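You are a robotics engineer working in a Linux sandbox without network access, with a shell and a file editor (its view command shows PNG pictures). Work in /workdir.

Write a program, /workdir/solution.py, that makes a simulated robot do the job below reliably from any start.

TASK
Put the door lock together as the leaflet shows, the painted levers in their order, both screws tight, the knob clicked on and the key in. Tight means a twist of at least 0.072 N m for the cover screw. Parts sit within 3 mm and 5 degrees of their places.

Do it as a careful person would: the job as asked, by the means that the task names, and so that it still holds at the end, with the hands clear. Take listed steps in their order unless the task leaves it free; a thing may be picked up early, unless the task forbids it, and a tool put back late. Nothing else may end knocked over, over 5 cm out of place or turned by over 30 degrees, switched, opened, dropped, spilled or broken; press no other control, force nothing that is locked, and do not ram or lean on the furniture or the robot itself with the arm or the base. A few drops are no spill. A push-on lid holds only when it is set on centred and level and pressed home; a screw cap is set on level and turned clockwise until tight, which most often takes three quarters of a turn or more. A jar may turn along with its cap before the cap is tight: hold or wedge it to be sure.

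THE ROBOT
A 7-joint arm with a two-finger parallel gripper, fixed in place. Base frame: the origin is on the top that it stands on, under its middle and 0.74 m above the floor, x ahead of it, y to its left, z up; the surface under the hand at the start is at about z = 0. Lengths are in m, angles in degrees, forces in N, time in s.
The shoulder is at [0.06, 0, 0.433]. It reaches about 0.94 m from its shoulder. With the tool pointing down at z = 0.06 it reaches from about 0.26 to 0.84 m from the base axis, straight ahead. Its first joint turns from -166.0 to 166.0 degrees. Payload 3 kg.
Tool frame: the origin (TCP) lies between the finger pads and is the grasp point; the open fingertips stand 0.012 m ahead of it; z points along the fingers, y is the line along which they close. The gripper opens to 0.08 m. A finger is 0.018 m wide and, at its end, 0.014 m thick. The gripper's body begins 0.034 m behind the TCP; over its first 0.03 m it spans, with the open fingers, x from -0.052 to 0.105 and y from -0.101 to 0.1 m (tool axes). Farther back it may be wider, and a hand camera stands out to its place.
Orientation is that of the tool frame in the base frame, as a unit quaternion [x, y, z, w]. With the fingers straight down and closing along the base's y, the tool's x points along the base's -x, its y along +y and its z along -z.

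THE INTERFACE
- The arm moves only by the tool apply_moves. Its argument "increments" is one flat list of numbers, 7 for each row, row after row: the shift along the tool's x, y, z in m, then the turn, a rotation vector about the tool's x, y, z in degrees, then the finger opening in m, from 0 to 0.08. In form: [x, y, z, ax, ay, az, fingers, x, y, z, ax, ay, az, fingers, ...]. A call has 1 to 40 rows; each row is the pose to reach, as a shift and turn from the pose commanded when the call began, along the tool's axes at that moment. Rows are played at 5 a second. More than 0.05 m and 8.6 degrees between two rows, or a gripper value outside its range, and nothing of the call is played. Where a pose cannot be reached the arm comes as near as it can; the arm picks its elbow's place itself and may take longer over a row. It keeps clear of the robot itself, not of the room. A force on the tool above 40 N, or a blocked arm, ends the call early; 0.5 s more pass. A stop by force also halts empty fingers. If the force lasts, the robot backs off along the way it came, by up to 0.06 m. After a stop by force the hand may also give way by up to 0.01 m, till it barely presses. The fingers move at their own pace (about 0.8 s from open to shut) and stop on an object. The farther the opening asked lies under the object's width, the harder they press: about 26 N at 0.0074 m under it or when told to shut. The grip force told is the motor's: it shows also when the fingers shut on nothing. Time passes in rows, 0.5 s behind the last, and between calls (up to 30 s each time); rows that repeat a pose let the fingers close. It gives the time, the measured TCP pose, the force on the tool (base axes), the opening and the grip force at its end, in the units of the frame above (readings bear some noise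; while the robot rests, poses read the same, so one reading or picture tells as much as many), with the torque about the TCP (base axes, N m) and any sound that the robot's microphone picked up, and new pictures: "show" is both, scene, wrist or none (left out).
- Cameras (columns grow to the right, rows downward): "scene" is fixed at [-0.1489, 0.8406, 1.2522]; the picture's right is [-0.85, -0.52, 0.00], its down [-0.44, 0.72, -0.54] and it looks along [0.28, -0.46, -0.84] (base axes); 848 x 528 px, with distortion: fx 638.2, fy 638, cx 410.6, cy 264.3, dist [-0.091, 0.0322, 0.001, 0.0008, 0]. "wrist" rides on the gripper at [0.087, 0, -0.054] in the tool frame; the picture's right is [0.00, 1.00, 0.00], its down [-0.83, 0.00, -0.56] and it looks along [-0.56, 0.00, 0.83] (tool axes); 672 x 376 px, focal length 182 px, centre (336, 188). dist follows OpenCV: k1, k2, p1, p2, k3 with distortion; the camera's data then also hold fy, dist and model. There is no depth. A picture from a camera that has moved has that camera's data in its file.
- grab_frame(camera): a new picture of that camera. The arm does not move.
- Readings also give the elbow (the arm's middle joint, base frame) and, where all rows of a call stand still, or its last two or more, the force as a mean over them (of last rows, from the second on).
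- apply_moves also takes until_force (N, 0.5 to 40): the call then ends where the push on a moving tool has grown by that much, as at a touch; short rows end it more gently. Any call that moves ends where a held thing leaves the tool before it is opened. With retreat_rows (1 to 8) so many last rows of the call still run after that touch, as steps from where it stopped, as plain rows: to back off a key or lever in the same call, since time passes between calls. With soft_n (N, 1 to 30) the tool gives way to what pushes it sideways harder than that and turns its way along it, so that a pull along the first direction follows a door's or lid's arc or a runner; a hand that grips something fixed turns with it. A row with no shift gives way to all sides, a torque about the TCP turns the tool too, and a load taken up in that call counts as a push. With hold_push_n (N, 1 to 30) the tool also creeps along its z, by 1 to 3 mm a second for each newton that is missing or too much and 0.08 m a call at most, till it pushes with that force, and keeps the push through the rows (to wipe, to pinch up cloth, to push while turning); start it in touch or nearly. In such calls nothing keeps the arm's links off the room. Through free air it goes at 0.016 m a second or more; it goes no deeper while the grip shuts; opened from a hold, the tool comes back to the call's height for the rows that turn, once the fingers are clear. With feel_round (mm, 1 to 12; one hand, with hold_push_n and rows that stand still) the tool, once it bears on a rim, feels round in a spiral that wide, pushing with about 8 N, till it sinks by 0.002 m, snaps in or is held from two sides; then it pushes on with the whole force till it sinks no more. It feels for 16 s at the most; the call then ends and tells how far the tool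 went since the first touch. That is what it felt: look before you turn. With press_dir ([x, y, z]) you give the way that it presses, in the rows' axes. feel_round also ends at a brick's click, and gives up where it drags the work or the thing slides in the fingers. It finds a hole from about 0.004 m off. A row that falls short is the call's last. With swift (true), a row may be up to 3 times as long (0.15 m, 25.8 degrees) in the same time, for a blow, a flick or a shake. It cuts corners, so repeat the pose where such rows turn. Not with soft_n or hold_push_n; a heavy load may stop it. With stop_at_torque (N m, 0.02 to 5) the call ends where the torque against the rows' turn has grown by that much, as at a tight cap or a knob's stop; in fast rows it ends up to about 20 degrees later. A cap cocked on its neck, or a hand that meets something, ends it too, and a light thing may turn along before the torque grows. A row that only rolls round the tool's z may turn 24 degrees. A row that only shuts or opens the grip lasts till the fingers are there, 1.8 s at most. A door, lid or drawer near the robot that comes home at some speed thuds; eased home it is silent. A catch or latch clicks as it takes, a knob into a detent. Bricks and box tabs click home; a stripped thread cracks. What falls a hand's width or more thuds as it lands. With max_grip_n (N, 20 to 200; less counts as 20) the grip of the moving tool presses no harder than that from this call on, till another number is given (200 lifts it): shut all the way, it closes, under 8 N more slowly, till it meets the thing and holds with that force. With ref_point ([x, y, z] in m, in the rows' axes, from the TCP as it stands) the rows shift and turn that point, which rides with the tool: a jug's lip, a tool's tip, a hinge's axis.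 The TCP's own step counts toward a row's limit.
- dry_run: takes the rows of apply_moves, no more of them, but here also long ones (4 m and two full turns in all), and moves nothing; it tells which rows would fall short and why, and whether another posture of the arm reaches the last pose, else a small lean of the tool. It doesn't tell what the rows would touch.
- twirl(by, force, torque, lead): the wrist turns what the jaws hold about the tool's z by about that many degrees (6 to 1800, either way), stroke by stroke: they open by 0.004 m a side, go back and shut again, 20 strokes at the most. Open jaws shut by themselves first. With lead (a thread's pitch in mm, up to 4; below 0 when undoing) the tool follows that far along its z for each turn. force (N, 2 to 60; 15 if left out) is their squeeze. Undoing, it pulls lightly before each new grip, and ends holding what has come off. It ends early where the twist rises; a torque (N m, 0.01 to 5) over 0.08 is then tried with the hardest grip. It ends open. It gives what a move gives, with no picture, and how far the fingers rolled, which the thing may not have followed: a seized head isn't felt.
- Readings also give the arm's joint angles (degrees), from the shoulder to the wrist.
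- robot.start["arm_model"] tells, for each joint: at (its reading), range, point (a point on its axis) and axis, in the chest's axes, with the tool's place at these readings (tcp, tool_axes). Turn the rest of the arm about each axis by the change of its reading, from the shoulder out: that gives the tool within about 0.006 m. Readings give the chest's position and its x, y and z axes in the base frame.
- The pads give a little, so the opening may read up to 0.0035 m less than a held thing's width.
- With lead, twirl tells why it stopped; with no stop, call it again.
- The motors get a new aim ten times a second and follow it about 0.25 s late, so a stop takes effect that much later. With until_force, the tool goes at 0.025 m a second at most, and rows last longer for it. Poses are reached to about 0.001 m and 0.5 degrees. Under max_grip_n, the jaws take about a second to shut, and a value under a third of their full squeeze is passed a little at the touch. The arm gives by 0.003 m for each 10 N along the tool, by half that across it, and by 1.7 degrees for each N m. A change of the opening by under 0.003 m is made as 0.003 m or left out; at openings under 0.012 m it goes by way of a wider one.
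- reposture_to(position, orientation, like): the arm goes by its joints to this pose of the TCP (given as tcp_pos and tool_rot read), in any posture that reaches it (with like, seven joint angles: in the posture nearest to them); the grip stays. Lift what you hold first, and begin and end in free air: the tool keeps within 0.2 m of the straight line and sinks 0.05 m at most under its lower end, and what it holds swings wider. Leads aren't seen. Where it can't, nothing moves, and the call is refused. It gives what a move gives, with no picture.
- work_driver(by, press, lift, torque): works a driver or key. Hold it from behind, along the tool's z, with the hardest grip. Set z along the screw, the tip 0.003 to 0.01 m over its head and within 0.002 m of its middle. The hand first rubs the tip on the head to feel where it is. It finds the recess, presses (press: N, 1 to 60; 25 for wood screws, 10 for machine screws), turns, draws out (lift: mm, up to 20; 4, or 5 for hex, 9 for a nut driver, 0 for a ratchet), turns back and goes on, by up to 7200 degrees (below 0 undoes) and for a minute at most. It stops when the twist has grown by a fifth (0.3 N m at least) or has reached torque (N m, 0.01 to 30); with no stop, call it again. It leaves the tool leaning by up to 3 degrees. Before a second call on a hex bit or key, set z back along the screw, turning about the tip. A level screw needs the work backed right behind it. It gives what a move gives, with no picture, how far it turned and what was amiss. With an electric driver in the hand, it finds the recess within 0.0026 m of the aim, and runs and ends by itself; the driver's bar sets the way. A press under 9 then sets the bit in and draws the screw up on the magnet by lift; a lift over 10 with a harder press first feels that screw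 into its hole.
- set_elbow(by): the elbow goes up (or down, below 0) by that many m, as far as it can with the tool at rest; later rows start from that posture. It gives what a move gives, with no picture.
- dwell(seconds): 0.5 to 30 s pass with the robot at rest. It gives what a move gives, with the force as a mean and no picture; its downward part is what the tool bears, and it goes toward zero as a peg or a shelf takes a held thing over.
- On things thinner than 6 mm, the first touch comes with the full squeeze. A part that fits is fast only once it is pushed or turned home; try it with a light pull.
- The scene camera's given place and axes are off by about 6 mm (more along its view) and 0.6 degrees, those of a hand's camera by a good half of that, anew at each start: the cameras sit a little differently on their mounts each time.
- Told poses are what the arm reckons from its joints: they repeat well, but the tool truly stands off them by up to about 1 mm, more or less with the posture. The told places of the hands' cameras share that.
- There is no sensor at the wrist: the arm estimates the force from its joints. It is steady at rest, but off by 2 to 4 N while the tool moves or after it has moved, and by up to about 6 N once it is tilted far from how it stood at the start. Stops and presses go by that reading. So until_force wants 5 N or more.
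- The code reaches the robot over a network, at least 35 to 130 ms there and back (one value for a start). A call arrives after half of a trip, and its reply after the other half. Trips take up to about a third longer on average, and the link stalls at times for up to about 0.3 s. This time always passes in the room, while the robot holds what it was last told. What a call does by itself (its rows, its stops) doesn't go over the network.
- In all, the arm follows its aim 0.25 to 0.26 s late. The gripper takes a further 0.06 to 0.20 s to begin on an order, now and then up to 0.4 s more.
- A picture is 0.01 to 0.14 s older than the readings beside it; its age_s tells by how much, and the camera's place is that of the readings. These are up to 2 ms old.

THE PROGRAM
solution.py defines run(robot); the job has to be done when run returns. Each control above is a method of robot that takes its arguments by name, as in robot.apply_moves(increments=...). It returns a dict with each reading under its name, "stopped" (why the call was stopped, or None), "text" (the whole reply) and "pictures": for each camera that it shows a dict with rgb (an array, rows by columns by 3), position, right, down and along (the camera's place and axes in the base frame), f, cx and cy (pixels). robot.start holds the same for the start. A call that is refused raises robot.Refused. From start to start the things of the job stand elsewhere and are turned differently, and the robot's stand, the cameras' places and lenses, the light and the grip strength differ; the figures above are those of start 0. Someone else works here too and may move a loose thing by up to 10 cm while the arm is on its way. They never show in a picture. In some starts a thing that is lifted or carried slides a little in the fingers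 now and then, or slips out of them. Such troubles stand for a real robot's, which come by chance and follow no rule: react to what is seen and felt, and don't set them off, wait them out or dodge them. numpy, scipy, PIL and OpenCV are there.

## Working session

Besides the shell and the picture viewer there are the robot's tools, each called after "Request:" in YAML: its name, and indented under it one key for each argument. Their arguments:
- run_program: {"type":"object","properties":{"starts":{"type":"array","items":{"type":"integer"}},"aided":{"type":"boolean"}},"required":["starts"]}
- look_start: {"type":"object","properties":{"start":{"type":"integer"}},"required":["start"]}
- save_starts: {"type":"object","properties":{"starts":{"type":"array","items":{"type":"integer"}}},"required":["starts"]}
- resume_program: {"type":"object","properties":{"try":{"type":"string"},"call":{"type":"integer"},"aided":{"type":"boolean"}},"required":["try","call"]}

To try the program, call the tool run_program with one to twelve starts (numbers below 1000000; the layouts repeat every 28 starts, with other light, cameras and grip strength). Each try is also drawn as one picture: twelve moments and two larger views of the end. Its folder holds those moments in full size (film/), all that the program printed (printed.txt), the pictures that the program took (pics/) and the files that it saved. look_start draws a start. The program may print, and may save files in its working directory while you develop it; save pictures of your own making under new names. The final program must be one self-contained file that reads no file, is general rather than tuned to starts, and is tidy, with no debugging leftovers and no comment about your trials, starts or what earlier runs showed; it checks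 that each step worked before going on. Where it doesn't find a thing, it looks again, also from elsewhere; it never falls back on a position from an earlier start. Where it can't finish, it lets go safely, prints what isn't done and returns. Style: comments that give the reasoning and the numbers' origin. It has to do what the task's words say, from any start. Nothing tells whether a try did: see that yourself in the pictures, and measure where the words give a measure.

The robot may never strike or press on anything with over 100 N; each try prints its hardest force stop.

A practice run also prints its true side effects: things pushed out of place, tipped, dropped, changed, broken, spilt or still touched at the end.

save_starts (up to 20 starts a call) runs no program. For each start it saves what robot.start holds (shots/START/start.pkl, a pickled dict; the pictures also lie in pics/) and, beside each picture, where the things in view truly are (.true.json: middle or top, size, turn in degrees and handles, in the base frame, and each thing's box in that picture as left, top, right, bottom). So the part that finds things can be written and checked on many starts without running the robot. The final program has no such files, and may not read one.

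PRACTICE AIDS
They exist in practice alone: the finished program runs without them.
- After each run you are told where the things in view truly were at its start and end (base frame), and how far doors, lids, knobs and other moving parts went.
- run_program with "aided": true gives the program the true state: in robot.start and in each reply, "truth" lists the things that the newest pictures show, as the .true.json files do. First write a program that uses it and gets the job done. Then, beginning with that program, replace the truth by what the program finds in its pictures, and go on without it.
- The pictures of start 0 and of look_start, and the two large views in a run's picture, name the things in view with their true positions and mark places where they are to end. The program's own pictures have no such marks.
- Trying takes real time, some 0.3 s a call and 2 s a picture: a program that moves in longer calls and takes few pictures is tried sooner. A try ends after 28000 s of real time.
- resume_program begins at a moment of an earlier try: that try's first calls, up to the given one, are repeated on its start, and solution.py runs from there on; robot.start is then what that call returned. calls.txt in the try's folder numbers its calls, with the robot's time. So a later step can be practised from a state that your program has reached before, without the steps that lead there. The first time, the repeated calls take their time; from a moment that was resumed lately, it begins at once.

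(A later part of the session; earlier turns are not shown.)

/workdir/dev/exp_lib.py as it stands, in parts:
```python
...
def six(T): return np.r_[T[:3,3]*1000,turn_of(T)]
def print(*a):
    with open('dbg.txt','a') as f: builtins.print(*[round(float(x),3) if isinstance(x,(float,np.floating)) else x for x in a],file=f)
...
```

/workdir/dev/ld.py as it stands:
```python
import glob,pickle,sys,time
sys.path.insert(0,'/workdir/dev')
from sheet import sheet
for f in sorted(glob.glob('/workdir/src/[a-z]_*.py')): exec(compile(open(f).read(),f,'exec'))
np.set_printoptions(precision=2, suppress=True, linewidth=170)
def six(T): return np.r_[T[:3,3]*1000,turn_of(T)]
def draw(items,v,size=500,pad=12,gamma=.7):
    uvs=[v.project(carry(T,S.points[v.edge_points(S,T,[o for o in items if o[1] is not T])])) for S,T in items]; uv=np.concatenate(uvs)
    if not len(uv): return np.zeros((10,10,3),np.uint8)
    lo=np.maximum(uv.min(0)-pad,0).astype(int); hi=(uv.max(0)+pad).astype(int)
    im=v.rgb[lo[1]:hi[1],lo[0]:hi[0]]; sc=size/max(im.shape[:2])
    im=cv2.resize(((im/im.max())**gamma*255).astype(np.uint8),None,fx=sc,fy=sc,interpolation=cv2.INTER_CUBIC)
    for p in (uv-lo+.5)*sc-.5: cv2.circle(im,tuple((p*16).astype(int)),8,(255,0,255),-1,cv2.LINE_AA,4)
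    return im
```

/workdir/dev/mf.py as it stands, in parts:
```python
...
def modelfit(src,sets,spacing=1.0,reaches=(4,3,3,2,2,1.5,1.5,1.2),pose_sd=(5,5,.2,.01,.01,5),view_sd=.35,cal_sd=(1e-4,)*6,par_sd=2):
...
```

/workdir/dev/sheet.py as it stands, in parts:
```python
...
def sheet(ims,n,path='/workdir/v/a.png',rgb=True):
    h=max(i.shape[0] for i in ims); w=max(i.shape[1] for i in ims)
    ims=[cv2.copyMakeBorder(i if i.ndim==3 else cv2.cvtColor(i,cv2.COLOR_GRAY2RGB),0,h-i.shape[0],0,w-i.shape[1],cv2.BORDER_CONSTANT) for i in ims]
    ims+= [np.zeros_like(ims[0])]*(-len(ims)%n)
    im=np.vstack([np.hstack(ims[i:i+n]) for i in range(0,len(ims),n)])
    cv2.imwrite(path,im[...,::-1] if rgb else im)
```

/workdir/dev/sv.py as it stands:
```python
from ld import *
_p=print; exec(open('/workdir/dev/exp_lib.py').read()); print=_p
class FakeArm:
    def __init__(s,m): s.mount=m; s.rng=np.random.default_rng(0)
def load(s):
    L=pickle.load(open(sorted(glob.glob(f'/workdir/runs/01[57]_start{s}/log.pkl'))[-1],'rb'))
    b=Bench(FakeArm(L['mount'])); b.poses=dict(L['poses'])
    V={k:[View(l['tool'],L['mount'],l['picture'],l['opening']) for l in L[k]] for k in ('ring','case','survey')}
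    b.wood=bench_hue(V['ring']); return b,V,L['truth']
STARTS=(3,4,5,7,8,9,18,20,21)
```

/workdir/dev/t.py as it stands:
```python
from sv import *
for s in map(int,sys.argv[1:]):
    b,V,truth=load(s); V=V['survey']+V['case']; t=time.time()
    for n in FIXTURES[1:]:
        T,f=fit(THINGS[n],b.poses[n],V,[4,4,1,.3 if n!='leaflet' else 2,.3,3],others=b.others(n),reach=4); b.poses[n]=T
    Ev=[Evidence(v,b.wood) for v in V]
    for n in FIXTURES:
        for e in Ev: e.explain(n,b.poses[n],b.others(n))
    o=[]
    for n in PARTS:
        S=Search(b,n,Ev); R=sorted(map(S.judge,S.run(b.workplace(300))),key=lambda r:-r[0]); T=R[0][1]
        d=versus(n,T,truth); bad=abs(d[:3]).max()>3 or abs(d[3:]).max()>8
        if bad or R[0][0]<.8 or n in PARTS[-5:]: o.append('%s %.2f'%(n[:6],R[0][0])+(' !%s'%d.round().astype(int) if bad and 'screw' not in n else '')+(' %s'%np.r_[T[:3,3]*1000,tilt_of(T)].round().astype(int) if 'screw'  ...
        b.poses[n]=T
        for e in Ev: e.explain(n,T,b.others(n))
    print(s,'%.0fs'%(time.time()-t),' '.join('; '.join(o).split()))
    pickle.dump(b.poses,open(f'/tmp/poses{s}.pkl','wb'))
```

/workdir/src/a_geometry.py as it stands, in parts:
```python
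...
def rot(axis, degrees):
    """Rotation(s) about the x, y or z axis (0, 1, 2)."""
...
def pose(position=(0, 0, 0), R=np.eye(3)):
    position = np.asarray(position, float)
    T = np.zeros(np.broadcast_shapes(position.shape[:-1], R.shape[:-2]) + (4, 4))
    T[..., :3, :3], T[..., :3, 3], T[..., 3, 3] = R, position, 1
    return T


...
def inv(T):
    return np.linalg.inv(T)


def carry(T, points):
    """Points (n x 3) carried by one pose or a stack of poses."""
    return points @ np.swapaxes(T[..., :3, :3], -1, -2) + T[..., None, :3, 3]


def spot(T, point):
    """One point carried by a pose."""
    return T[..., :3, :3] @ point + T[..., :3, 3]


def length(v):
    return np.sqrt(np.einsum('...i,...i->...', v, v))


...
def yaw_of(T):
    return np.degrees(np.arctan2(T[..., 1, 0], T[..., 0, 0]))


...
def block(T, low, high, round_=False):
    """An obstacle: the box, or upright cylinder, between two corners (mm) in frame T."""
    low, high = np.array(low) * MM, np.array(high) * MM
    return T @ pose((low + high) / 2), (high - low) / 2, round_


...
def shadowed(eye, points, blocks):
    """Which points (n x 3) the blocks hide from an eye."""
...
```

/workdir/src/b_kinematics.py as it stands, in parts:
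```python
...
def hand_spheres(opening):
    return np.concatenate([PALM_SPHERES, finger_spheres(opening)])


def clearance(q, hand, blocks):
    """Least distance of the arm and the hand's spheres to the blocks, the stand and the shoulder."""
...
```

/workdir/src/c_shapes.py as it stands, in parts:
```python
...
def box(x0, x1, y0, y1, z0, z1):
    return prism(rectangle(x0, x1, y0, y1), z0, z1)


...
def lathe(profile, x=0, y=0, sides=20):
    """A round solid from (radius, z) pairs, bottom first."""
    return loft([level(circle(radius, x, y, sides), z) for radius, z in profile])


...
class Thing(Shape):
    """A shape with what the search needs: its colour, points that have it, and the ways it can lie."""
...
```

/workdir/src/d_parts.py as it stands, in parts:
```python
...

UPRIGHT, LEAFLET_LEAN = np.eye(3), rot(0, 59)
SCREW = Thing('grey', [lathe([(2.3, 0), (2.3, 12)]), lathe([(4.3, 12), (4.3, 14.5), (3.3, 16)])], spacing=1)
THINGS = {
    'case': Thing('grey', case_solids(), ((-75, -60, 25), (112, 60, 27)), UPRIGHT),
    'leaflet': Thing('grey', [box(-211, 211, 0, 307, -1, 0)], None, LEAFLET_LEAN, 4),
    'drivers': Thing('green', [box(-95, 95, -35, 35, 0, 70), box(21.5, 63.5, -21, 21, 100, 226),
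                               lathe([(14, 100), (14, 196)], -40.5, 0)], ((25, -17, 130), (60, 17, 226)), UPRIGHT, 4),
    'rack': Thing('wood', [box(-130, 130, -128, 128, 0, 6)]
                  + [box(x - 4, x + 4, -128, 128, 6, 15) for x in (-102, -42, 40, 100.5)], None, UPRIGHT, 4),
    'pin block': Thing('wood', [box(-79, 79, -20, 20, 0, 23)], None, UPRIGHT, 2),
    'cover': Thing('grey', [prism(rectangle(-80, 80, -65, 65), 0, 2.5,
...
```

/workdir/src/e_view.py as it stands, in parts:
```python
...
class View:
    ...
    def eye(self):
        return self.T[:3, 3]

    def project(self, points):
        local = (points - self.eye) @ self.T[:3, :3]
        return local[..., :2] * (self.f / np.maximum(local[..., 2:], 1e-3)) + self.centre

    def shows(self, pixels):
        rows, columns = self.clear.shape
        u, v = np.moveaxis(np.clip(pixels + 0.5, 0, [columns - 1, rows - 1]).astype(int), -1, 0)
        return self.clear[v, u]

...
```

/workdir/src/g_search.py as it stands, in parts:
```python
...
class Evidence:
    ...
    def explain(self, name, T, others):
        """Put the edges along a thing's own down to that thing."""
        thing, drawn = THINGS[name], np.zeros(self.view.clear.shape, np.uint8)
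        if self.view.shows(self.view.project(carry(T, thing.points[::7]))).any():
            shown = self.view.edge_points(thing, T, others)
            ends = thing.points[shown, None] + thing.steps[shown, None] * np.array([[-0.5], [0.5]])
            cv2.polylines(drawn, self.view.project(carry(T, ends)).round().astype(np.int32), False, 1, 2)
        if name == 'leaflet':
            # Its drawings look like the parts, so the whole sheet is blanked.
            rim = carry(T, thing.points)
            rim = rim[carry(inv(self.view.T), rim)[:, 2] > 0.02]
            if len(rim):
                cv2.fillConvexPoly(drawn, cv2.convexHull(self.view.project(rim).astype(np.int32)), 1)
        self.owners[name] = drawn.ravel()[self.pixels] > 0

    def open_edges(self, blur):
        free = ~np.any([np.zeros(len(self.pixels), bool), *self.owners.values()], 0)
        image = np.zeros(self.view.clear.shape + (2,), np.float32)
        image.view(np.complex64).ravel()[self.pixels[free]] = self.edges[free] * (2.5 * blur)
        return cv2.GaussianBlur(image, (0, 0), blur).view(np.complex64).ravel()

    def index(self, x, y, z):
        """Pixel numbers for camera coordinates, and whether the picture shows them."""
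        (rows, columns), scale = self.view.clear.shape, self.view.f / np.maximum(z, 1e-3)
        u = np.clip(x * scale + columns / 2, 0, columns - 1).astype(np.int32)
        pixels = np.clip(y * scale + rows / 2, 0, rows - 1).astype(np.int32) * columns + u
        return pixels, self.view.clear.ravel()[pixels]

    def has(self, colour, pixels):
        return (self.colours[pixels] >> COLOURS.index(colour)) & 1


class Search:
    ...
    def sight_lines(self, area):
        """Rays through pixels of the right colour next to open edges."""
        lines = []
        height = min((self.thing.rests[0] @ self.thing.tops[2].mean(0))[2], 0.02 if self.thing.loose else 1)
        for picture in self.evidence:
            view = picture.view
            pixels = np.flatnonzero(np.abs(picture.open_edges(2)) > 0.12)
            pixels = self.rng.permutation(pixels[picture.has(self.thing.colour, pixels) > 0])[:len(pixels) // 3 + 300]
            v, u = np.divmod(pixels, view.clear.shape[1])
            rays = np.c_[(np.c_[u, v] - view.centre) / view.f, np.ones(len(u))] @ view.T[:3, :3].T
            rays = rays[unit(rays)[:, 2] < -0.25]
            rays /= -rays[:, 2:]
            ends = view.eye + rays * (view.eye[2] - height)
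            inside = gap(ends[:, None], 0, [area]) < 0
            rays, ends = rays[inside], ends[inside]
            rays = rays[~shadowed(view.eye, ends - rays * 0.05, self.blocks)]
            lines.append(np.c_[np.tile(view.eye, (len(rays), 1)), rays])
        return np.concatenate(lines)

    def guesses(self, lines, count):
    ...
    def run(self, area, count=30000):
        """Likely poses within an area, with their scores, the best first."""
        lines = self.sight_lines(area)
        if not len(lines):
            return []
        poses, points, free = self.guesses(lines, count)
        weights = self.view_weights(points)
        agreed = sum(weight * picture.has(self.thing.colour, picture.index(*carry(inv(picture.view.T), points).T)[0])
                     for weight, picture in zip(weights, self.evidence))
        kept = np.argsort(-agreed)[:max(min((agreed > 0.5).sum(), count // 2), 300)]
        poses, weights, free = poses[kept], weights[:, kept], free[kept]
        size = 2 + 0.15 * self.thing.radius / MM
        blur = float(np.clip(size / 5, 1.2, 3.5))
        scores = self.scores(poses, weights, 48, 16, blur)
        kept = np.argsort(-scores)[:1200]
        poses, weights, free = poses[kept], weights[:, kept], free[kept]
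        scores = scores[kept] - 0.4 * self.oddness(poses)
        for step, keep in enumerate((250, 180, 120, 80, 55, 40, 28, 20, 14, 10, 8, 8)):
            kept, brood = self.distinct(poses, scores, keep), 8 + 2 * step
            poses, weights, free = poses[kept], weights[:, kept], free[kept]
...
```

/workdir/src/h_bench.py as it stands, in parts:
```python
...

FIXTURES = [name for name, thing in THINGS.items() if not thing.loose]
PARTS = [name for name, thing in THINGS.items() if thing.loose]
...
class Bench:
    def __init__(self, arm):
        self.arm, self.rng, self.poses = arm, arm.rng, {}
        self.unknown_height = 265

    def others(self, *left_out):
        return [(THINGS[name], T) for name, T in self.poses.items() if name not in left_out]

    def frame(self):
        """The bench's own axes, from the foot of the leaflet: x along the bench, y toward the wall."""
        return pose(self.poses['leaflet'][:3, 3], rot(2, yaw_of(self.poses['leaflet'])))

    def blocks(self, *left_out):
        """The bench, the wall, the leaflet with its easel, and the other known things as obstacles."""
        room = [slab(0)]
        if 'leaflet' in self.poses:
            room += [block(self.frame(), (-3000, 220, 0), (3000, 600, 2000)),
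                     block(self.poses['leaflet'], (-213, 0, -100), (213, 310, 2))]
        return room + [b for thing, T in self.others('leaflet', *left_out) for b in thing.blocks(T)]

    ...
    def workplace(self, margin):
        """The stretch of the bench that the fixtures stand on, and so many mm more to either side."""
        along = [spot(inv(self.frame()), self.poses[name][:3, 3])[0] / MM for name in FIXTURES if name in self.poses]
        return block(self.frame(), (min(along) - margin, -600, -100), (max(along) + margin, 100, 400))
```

View /workdir/v/a.png

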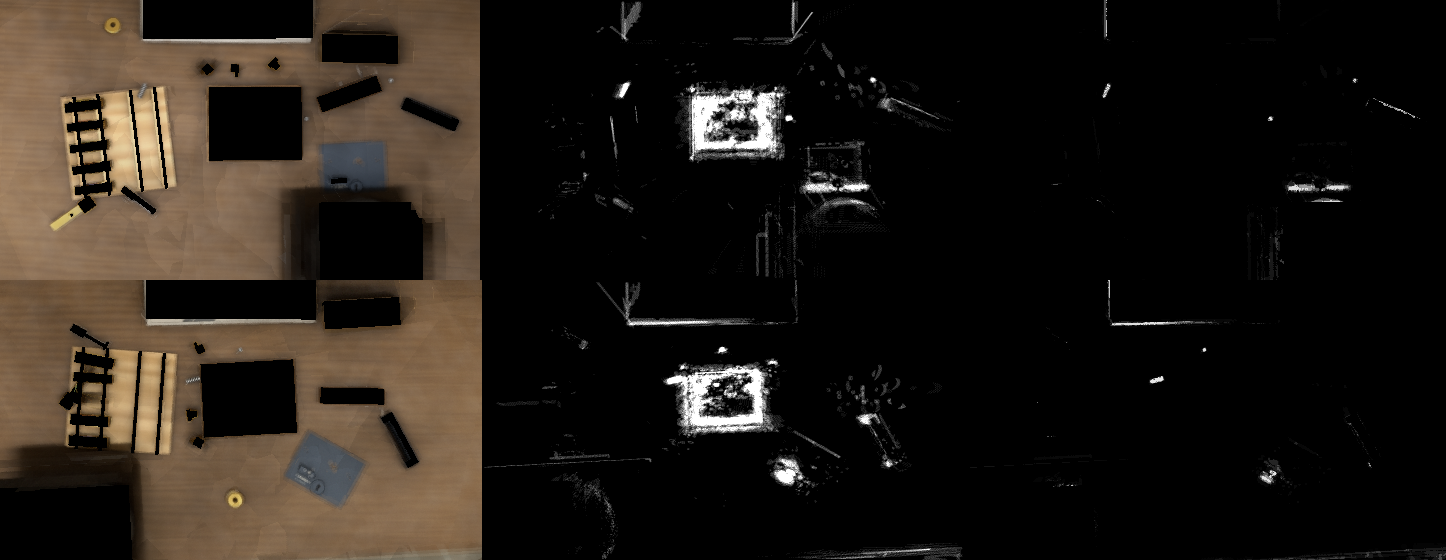

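```bash
cd /workdir/dev; cat > t2.py <<'E'
from sv import *
from mf import modelfit
SV={s:load(s) for s in (5,7,9,20)}; o=[]
def surv(n,k=7):
    out=[]
    for s,(b,W,truth) in SV.items():
        T=b.poses[n]; c=spot(T,THINGS[n].middle)
        if n=='leaflet': T=pose(T[:3,3],rot(2,yaw_of(b.poses['case']))@LEAFLET_LEAN)
        W=sorted([v for v in W['survey']+W['ring'] if v.shows(v.project(c))],key=lambda v:length(v.eye-c))[:k]
        for v in W: v.others=b.others(n)
        out.append([W,T])
    return out
r=modelfit("[box(-~a=211,a,0,~307,-1,0)]",surv('leaflet'),4,reaches=(8,6,5,4,3,3,2,2,1.5),pose_sd=(8,8,8,3,1,1),par_sd=6)
for (W,T),(b,_,_) in zip(r[1],SV.values()): print(six(inv(b.poses['case'])@T))
o+=[draw([(r[0],r[1][0][1])],r[1][0][0][k],390) for k in (1,5)]
r=modelfit("[box(-~a=95,a,-~b=35,b,0,~70),box(~21.5,~63.5,-~c=21,c,~110,~226),lathe([(~r=14,~100),(r,~196)],~-40.5,0)]",surv('drivers'),3,reaches=(6,5,4,3,3,2,2,1.5),par_sd=5)
o+=[draw([(r[0],r[1][k][1])],r[1][k][0][j],390) for k,j in ((0,1),(2,2))]
r=modelfit("[box(-~a=130,a,-~b=128,b,0,~c=6)]+[box(x-~w=4,x+w,-~l=118,l,c,~15) for x in (~-102,~-42,~40,~100.5)]",surv('rack'),3)
r=modelfit("[box(-~a=79,a,-~b=20,b,0,~23)]",surv('pin block'),2)
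sheet(o,4)
E
python3 t2.py
```

```text
[box(-a=209.9,a,0,300.8,-1,0)]
  found 0.87 view off [0.22 0.2  0.23] pose [-0.79  3.05  2.72  0.62 -0.4  -0.2 ] cal [ 0.  0.  0. -0.  0. -0.]
[-43.68 200.93   4.09  59.81   0.4    1.78]
[-79.66 208.1    6.15  59.97  -0.23  -0.25]
[-70.27 196.74   5.71  60.1   -0.86  -1.54]
[-34.82 201.26   5.54  58.67  -0.3   -1.6 ]Traceback (most recent call last):
  File "/workdir/dev/t2.py", line 15, in <module>
    o+=[draw([(r[0],r[1][0][1])],r[1][0][0][k],390) for k in (1,5)]
                                 ~~~~~~~~~~^^^
IndexError: list index out of range
```

View /workdir/v/a.png

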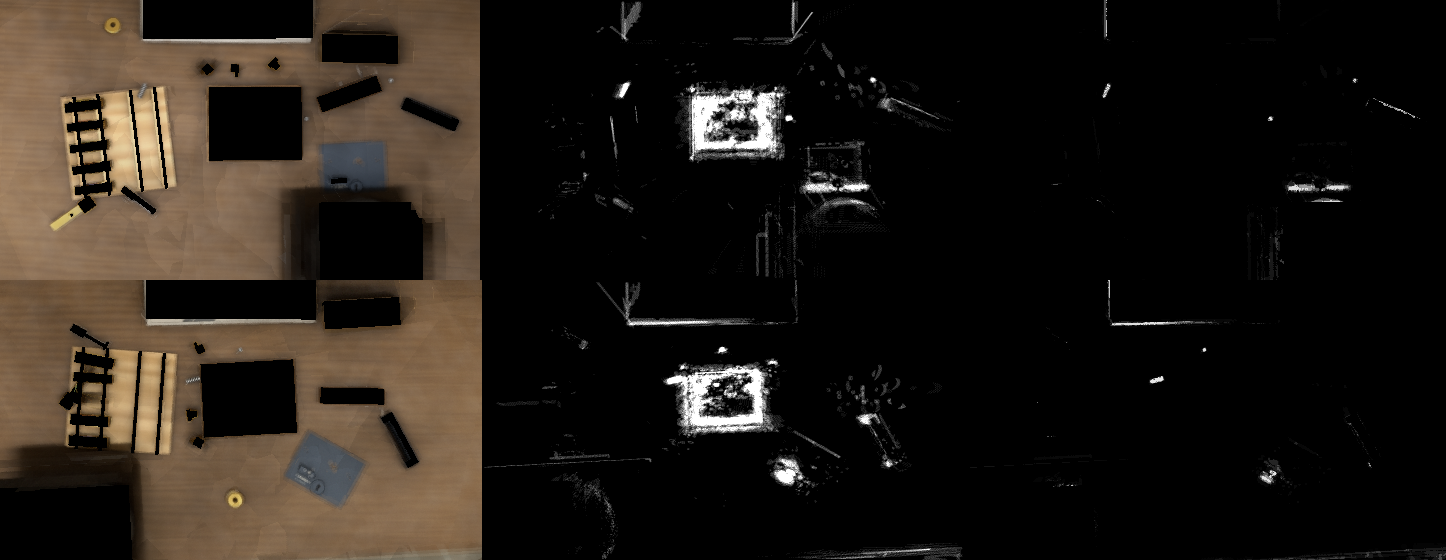

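```bash
cd /workdir/dev; sed -i 's/for k in (1,5)/for k in (0,2)/; s/((0,1),(2,2))/((0,0),(2,1))/' t2.py; python3 t2.py | tail -6
```

```text
[box(-a=95.2,a,-b=35.2,b,0,69.8),box(23.3,62.9,-c=19.9,c,110.1,223.9),lathe([(r=14.1,98.1),(r,196.0)],-40.3,0)]
  found 0.62 view off [0.28 0.28 0.26] pose [-0.81  0.11  0.08  0.   -0.    0.1 ] cal [ 0.  0.  0. -0.  0. -0.]
[box(-a=129.8,a,-b=127.7,b,0,c=6.1)]+[box(x-w=3.8,x+w,-l=118.8,l,c,14.4) for x in (-102.0,-42.1,40.0,100.1)]
  found 0.74 view off [0.19 0.17 0.29] pose [ 0.04 -0.78 -0.03 -0.    0.    0.09] cal [ 0. -0. -0. -0.  0. -0.]
[box(-a=79.0,a,-b=20.0,b,0,22.4)]
  found 0.89 view off [0.17 0.13 0.1 ] pose [-0.24  0.36  0.09  0.   -0.    0.15] cal [ 0. -0.  0.  0.  0. -0.]
```

View /workdir/v/a.png

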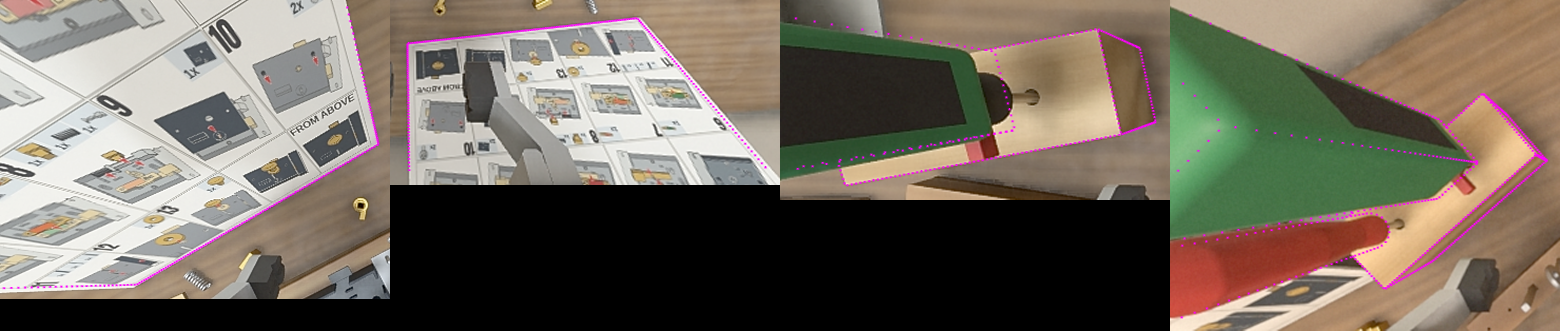

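```bash
cd /workdir; python3 - <<'E'
p='src/d_parts.py'; s=open(p).read()
for a,b in [("rot(0, 59)","rot(0, 60)"),("box(-211, 211, 0, 307, -1, 0)","box(-210, 210, 0, 305, -1, 0)"),("box(21.5, 63.5, -21, 21, 100, 226)","box(23, 63, -20, 20, 110, 224)"),("(60, 17, 226)","(60, 17, 224)"),
 ("-128, 128, 6, 15) for x in (-102, -42, 40, 100.5)","-119, 119, 6, 14.8) for x in (-102, -42, 40, 100)"),("-20, 20, 0, 23)","-20, 20, 0, 22.6)"),
 ("THINGS = {\n","THINGS = {\n    'stand': Thing('grey', [box(-200, 160, -200, 200, 70, 100), lathe([(115, 0), (115, 70)], sides=40)],\n                   None, UPRIGHT, 4),\n")]:
    assert a in s,a; s=s.replace(a,b)
open(p,'w').write(s)
p='src/g_search.py'; s=open(p).read()
for a,b in [("""            rays = rays[~shadowed(view.eye, ends - rays * 0.05, self.blocks)]
            lines.append(np.c_[np.tile(view.eye, (len(rays), 1)), rays])
        return np.concatenate(lines)
""","""            lines.append(np.c_[np.tile(view.eye, (len(rays), 1)), rays, ends])
        # Busy spots are thinned out, so that they do not crowd out a small part.
        lines = np.concatenate(lines)
        _, cell, crowd = np.unique(np.floor(lines[:, 6:8] / 0.01) @ [1, 1000], return_inverse=True, return_counts=True)
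        return lines[self.rng.random(len(lines)) < 25 / crowd[cell], :6]
"""),
("""        agreed = sum(weight * picture.has(self.thing.colour, picture.index(*carry(inv(picture.view.T), points).T)[0])
                     for weight, picture in zip(weights, self.evidence))
        kept = np.argsort(-agreed)[:max(min((agreed > 0.5).sum(), count // 2), 300)]
        poses, weights, free = poses[kept], weights[:, kept], free[kept]
""","""        votes = np.full(count, 1e-3)
        for weight, picture in zip(weights, self.evidence):
            pixels = picture.index(*carry(inv(picture.view.T), points).T)[0]
            votes += weight * picture.has(self.thing.colour, pixels) * (np.abs(picture.open_edges(2)[pixels]) > 0.08)
        kept = self.rng.choice(count, count // 2, p=votes ** 3 / (votes ** 3).sum())
        poses = pose(points[kept], rot(2, self.rng.uniform(0, 360, len(kept)))) @ pose(-points[kept]) @ poses[kept]
        weights, free = weights[:, kept], free[kept]
"""),
("False, 1, 2)","False, 1, 3)")]:
    assert a in s,a; s=s.replace(a,b)
open(p,'w').write(s)
p='src/h_bench.py'; s=open(p).read()
for a,b in [("FIXTURES = [name for name, thing in THINGS.items() if not thing.loose]","FIXTURES = ['case', 'leaflet', 'drivers', 'rack', 'pin block']"),
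("arm, arm.rng, {}","arm, arm.rng, {'stand': np.eye(4)}"),
("(min(along) - margin, -600, -100)","(min(along) - margin, -560, -100)"),
("rot(2, yaw_of(self.poses['leaflet'])))","rot(2, yaw_of(self.poses['case'])))"),
("""        return room + [b for thing, T in self.others('leaflet', *left_out)""","""        if 'drivers' in self.poses:
            # The electric driver's direction bar sticks out 20 mm at its side.
            room.append(block(self.poses['drivers'], (30, -42, 70), (56, 42, 120)))
        return room + [b for thing, T in self.others('stand', 'leaflet', *left_out)""")]:
    assert a in s,a; s=s.replace(a,b)
open(p,'w').write(s)
p='dev/sv.py'; s=open(p).read(); s=s.replace("b.poses=dict(L['poses'])","b.poses.update(L['poses'])"); open(p,'w').write(s)
p='dev/t.py'; s=open(p).read(); s=s.replace("    for n in FIXTURES:\n","    for n in b.poses:\n").replace("[4,4,1,.3 if n!='leaflet' else 2,.3,3],others=b.others(n),reach=4","[4,4,1,.3,.3,3],others=b.others(n),reach=6"); open(p,'w').write(s)
E
cd dev; cat > t2.py <<'E'
from ld import *
import re
ok=[];bad=[]
for f in glob.glob('../runs/017_*/trace.txt'):
    for l in open(f):
        m=re.search(r"'like': (\[.*?\])",l)
        if m: (bad if l.startswith('REF') else ok).append(eval(m.group(1)))
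h=hand_spheres(.08)
print(clearance(np.array(bad,float),h,[])*1000); c=clearance(np.array(ok,float),h,[]); print(len(c),np.sort(c)[:14]*1000)
E
python3 t2.py;  export OMP_NUM_THREADS=1 OPENBLAS_NUM_THREADS=1; python3 t.py 3 4 5 7 > /tmp/o1 & python3 t.py 8 9 18 20 21 > /tmp/o2; wait; cat /tmp/o1 /tmp/o2
```

```text
[39.45 40.   38.92 40.   40.  ]
633 [10.25 10.68 17.2  20.11 24.23 26.75 28.5  28.77 29.03 29.12 29.49 29.67 29.82 29.9 ]
3 31s keep 1.11 ![ -1 -1 -1 -180 0]; key 0.94; spindl 0.94; spring 0.75 ![-120 -817 -6 26 0]; first 0.96 [ 399 -368 2 0]; second 0.63 [ 107 -212 15 180]
4 30s key 0.82; spindl 0.80 ![ 0 1 0 -5 179]; spring 0.59 ![ -40 -236 19 -62 0]; first 0.93 [418 -68 2 1]; second 0.91 [325 144 1 1]
5 29s blue l 0.67; key 0.96; spindl 0.89 ![ -1 0 0 4 179]; spring 0.84; first 1.02 [ 184 -280 1 1]; second 0.91 [ 414 -204 0 2]
7 36s key 0.89; spindl 0.87 ![ 0 0 -1 -10 179]; spring 0.81; first 0.99 [435 -69 1 2]; second 0.96 [ 663 -311 1 1]
8 29s red le 0.68; key 0.90 ![203 164 -1 -8 99]; spindl 0.81 ![ 0 0 0 9 179]; spring 0.85; first 0.94 [ 332 -461 2 1]; second 0.93 [ 291 -569 2 0]
9 32s latch 0.47 ![-125 -269 15 45 -8]; key 0.91; spindl 0.89 ![ -1 1 -1 6 178]; spring 0.87; first 0.97 [ 374 -233 2 1]; second 0.61 [ 121 -517 2 81]
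18 29s keep 1.15 ![ 0 -1 -1 -180 1]; red le 0.77; key 0.90; spindl 0.89 ![ 1 -1 -2 7 179]; spring 0.66 ![ 264 -260 3 -43 0]; first 0.98 [412 437 0 1]; second 0.85 [285 366 8 96]
20 30s red le 0.74; blue l 0.79; yellow 0.65 ![ 2 0 -4 -6 -10]; key 0.92; spindl 0.83 ![ -1 -1 -1 -1 178]; spring 0.79; first 0.94 [ 287 -191 1 0]; second 0.94 [434 151 1 2]
21 31s key 0.45 ![-174 491 16 35 22]; spindl 0.89 ![ 1 0 -1 -1 179]; spring 0.81; first 1.03 [ -18 -321 1 1]; second 0.85 [ 180 -183 1 1]
```

```bash
cd /workdir; ls; ls src dev; wc -l src/*.py; cat dev/mk.sh; cat src/a_geometry.py
```

```text
dev
pics
runs
shots
solution.py
src
start0
v
dev:
__pycache__
base0.py
calib0.pkl
calib0.py
calib1.pkl
cam.py
collect_main.py
exp1.py
exp2.py
exp_lib.py
fit1.py
fit2.py
kin.py
ld.py
lv.py
meas.py
mf.py
mfx.py
mk.sh
modelfit.py
mount14.pkl
sheet.py
sv.py
t.py
t2.py
view0.py

src:
a_geometry.py
b_kinematics.py
c_shapes.py
d_parts.py
e_view.py
f_arm.py
g_search.py
h_bench.py
  136 src/a_geometry.py
  171 src/b_kinematics.py
  174 src/c_shapes.py
   82 src/d_parts.py
  166 src/e_view.py
   82 src/f_arm.py
  236 src/g_search.py
  124 src/h_bench.py
 1171 total
#!/bin/sh
# usage: mk.sh extra files...
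cd /workdir; for f in src/[a-z]_*.py "$@"; do cat $f; echo; echo; done > solution.py; python3 -c "import time;t=time.time();import solution;print(time.time()-t)"
import cv2
import numpy as np
from scipy.spatial import ConvexHull
from scipy.spatial.transform import Rotation

MM = 1e-3
X, Y, Z = np.eye(3)


# ----------------------------------------------------------------------------
# Poses (4 x 4 matrices; metres and degrees)
# ----------------------------------------------------------------------------

def rot(axis, degrees):
    """Rotation(s) about the x, y or z axis (0, 1, 2)."""
    a = np.radians(np.asarray(degrees, float))
    i, j = (axis + 1) % 3, (axis + 2) % 3
    R = np.zeros(a.shape + (3, 3))
    R[..., axis, axis] = 1
    R[..., i, i] = R[..., j, j] = np.cos(a)
    R[..., j, i] = np.sin(a)
    R[..., i, j] = -np.sin(a)
    return R


def turn(vector):
    """Rotation(s) from rotation vectors in degrees."""
    return Rotation.from_rotvec(vector, degrees=True).as_matrix()


def turn_of(R):
    """Rotation vector(s) in degrees."""
    return Rotation.from_matrix(R[..., :3, :3]).as_rotvec(degrees=True)


def pose(position=(0, 0, 0), R=np.eye(3)):
    position = np.asarray(position, float)
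    T = np.zeros(np.broadcast_shapes(position.shape[:-1], R.shape[:-2]) + (4, 4))
    T[..., :3, :3], T[..., :3, 3], T[..., 3, 3] = R, position, 1
    return T


def at(x=0, y=0, z=0, yaw=0):
    """A level pose given in millimetres."""
    return pose(np.array([x, y, z]) * MM, rot(2, yaw))


def inv(T):
    return np.linalg.inv(T)


def carry(T, points):
    """Points (n x 3) carried by one pose or a stack of poses."""
    return points @ np.swapaxes(T[..., :3, :3], -1, -2) + T[..., None, :3, 3]


def spot(T, point):
    """One point carried by a pose."""
    return T[..., :3, :3] @ point + T[..., :3, 3]


def length(v):
    return np.sqrt(np.einsum('...i,...i->...', v, v))


def unit(v):
    return v / np.maximum(length(v), 1e-12)[..., None]


def wrap(degrees, period=360):
    return (degrees + period / 2) % period - period / 2


def yaw_of(T):
    return np.degrees(np.arctan2(T[..., 1, 0], T[..., 0, 0]))


def tilt_of(T):
    return np.degrees(np.arccos(np.clip(T[..., 2, 2], -1, 1)))


def between(A, B, fractions):
    """Poses on the straight way from A to B."""
    f = np.asarray(fractions, float)[:, None]
    D = inv(A) @ B
    return A @ pose(f * D[:3, 3], turn(f * turn_of(D)))


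def grid(*axes):
    """Every combination of the given values, one per row."""
    return np.stack(np.meshgrid(*axes, indexing='ij'), -1).reshape(-1, len(axes)).astype(float)


def nudge(motion):
    """Small motion(s), in mm and degrees, as pose(s)."""
    return pose(motion[..., :3] * MM, turn(motion[..., 3:]))


def block(T, low, high, round_=False):
    """An obstacle: the box, or upright cylinder, between two corners (mm) in frame T."""
    low, high = np.array(low) * MM, np.array(high) * MM
    return T @ pose((low + high) / 2), (high - low) / 2, round_


def nearby(blocks, points, margin):
    low, high = points.min(0) - margin, points.max(0) + margin
    return [(T, half, round_) for T, half, round_ in blocks
            if (np.abs(T[:3, 3] - (low + high) / 2) < np.abs(T[:3, :3]) @ half + (high - low) / 2).all()]


def gap(points, radii, blocks, horizon=0.04):
    """Least distance (up to the horizon) between spheres (... x n x 3) and blocks; negative where they overlap."""
    best = np.full(points.shape[:-2], horizon)
    if not points.size:
        return best
    flat = np.ascontiguousarray(points.reshape(-1, 3).T, np.float32)
    for T, half, round_ in nearby(blocks, flat.T, horizon + np.max(radii)):
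        R = T[:3, :3].T.astype(np.float32)
        d = np.abs(R @ flat - (R @ T[:3, 3:]).astype(np.float32))
        if round_:
            d[0], d[1] = np.sqrt(d[0] * d[0] + d[1] * d[1]), -1
        d -= half[:, None].astype(np.float32)
        outside = np.maximum(d, 0)
        d = np.sqrt((outside * outside).sum(0)) + np.minimum(d.max(0), 0)
        best = np.minimum(best, (d.reshape(points.shape[:-1]) - radii).min(-1))
    return best


def shadowed(eye, points, blocks):
    """Which points (n x 3) the blocks hide from an eye."""
    hidden = np.zeros(len(points), bool)
    for T, half, _ in nearby(blocks, np.r_[points, [eye]], 0):
        origin, rays = (eye - T[:3, 3]) @ T[:3, :3], T[:3, :3].T @ (points - eye).T + 1e-12
        a, b = (-half - origin)[:, None] / rays, (half - origin)[:, None] / rays
        hidden |= np.maximum(np.minimum(a, b).max(0), 0) < np.minimum(np.maximum(a, b).min(0), 1)
    return hidden
```

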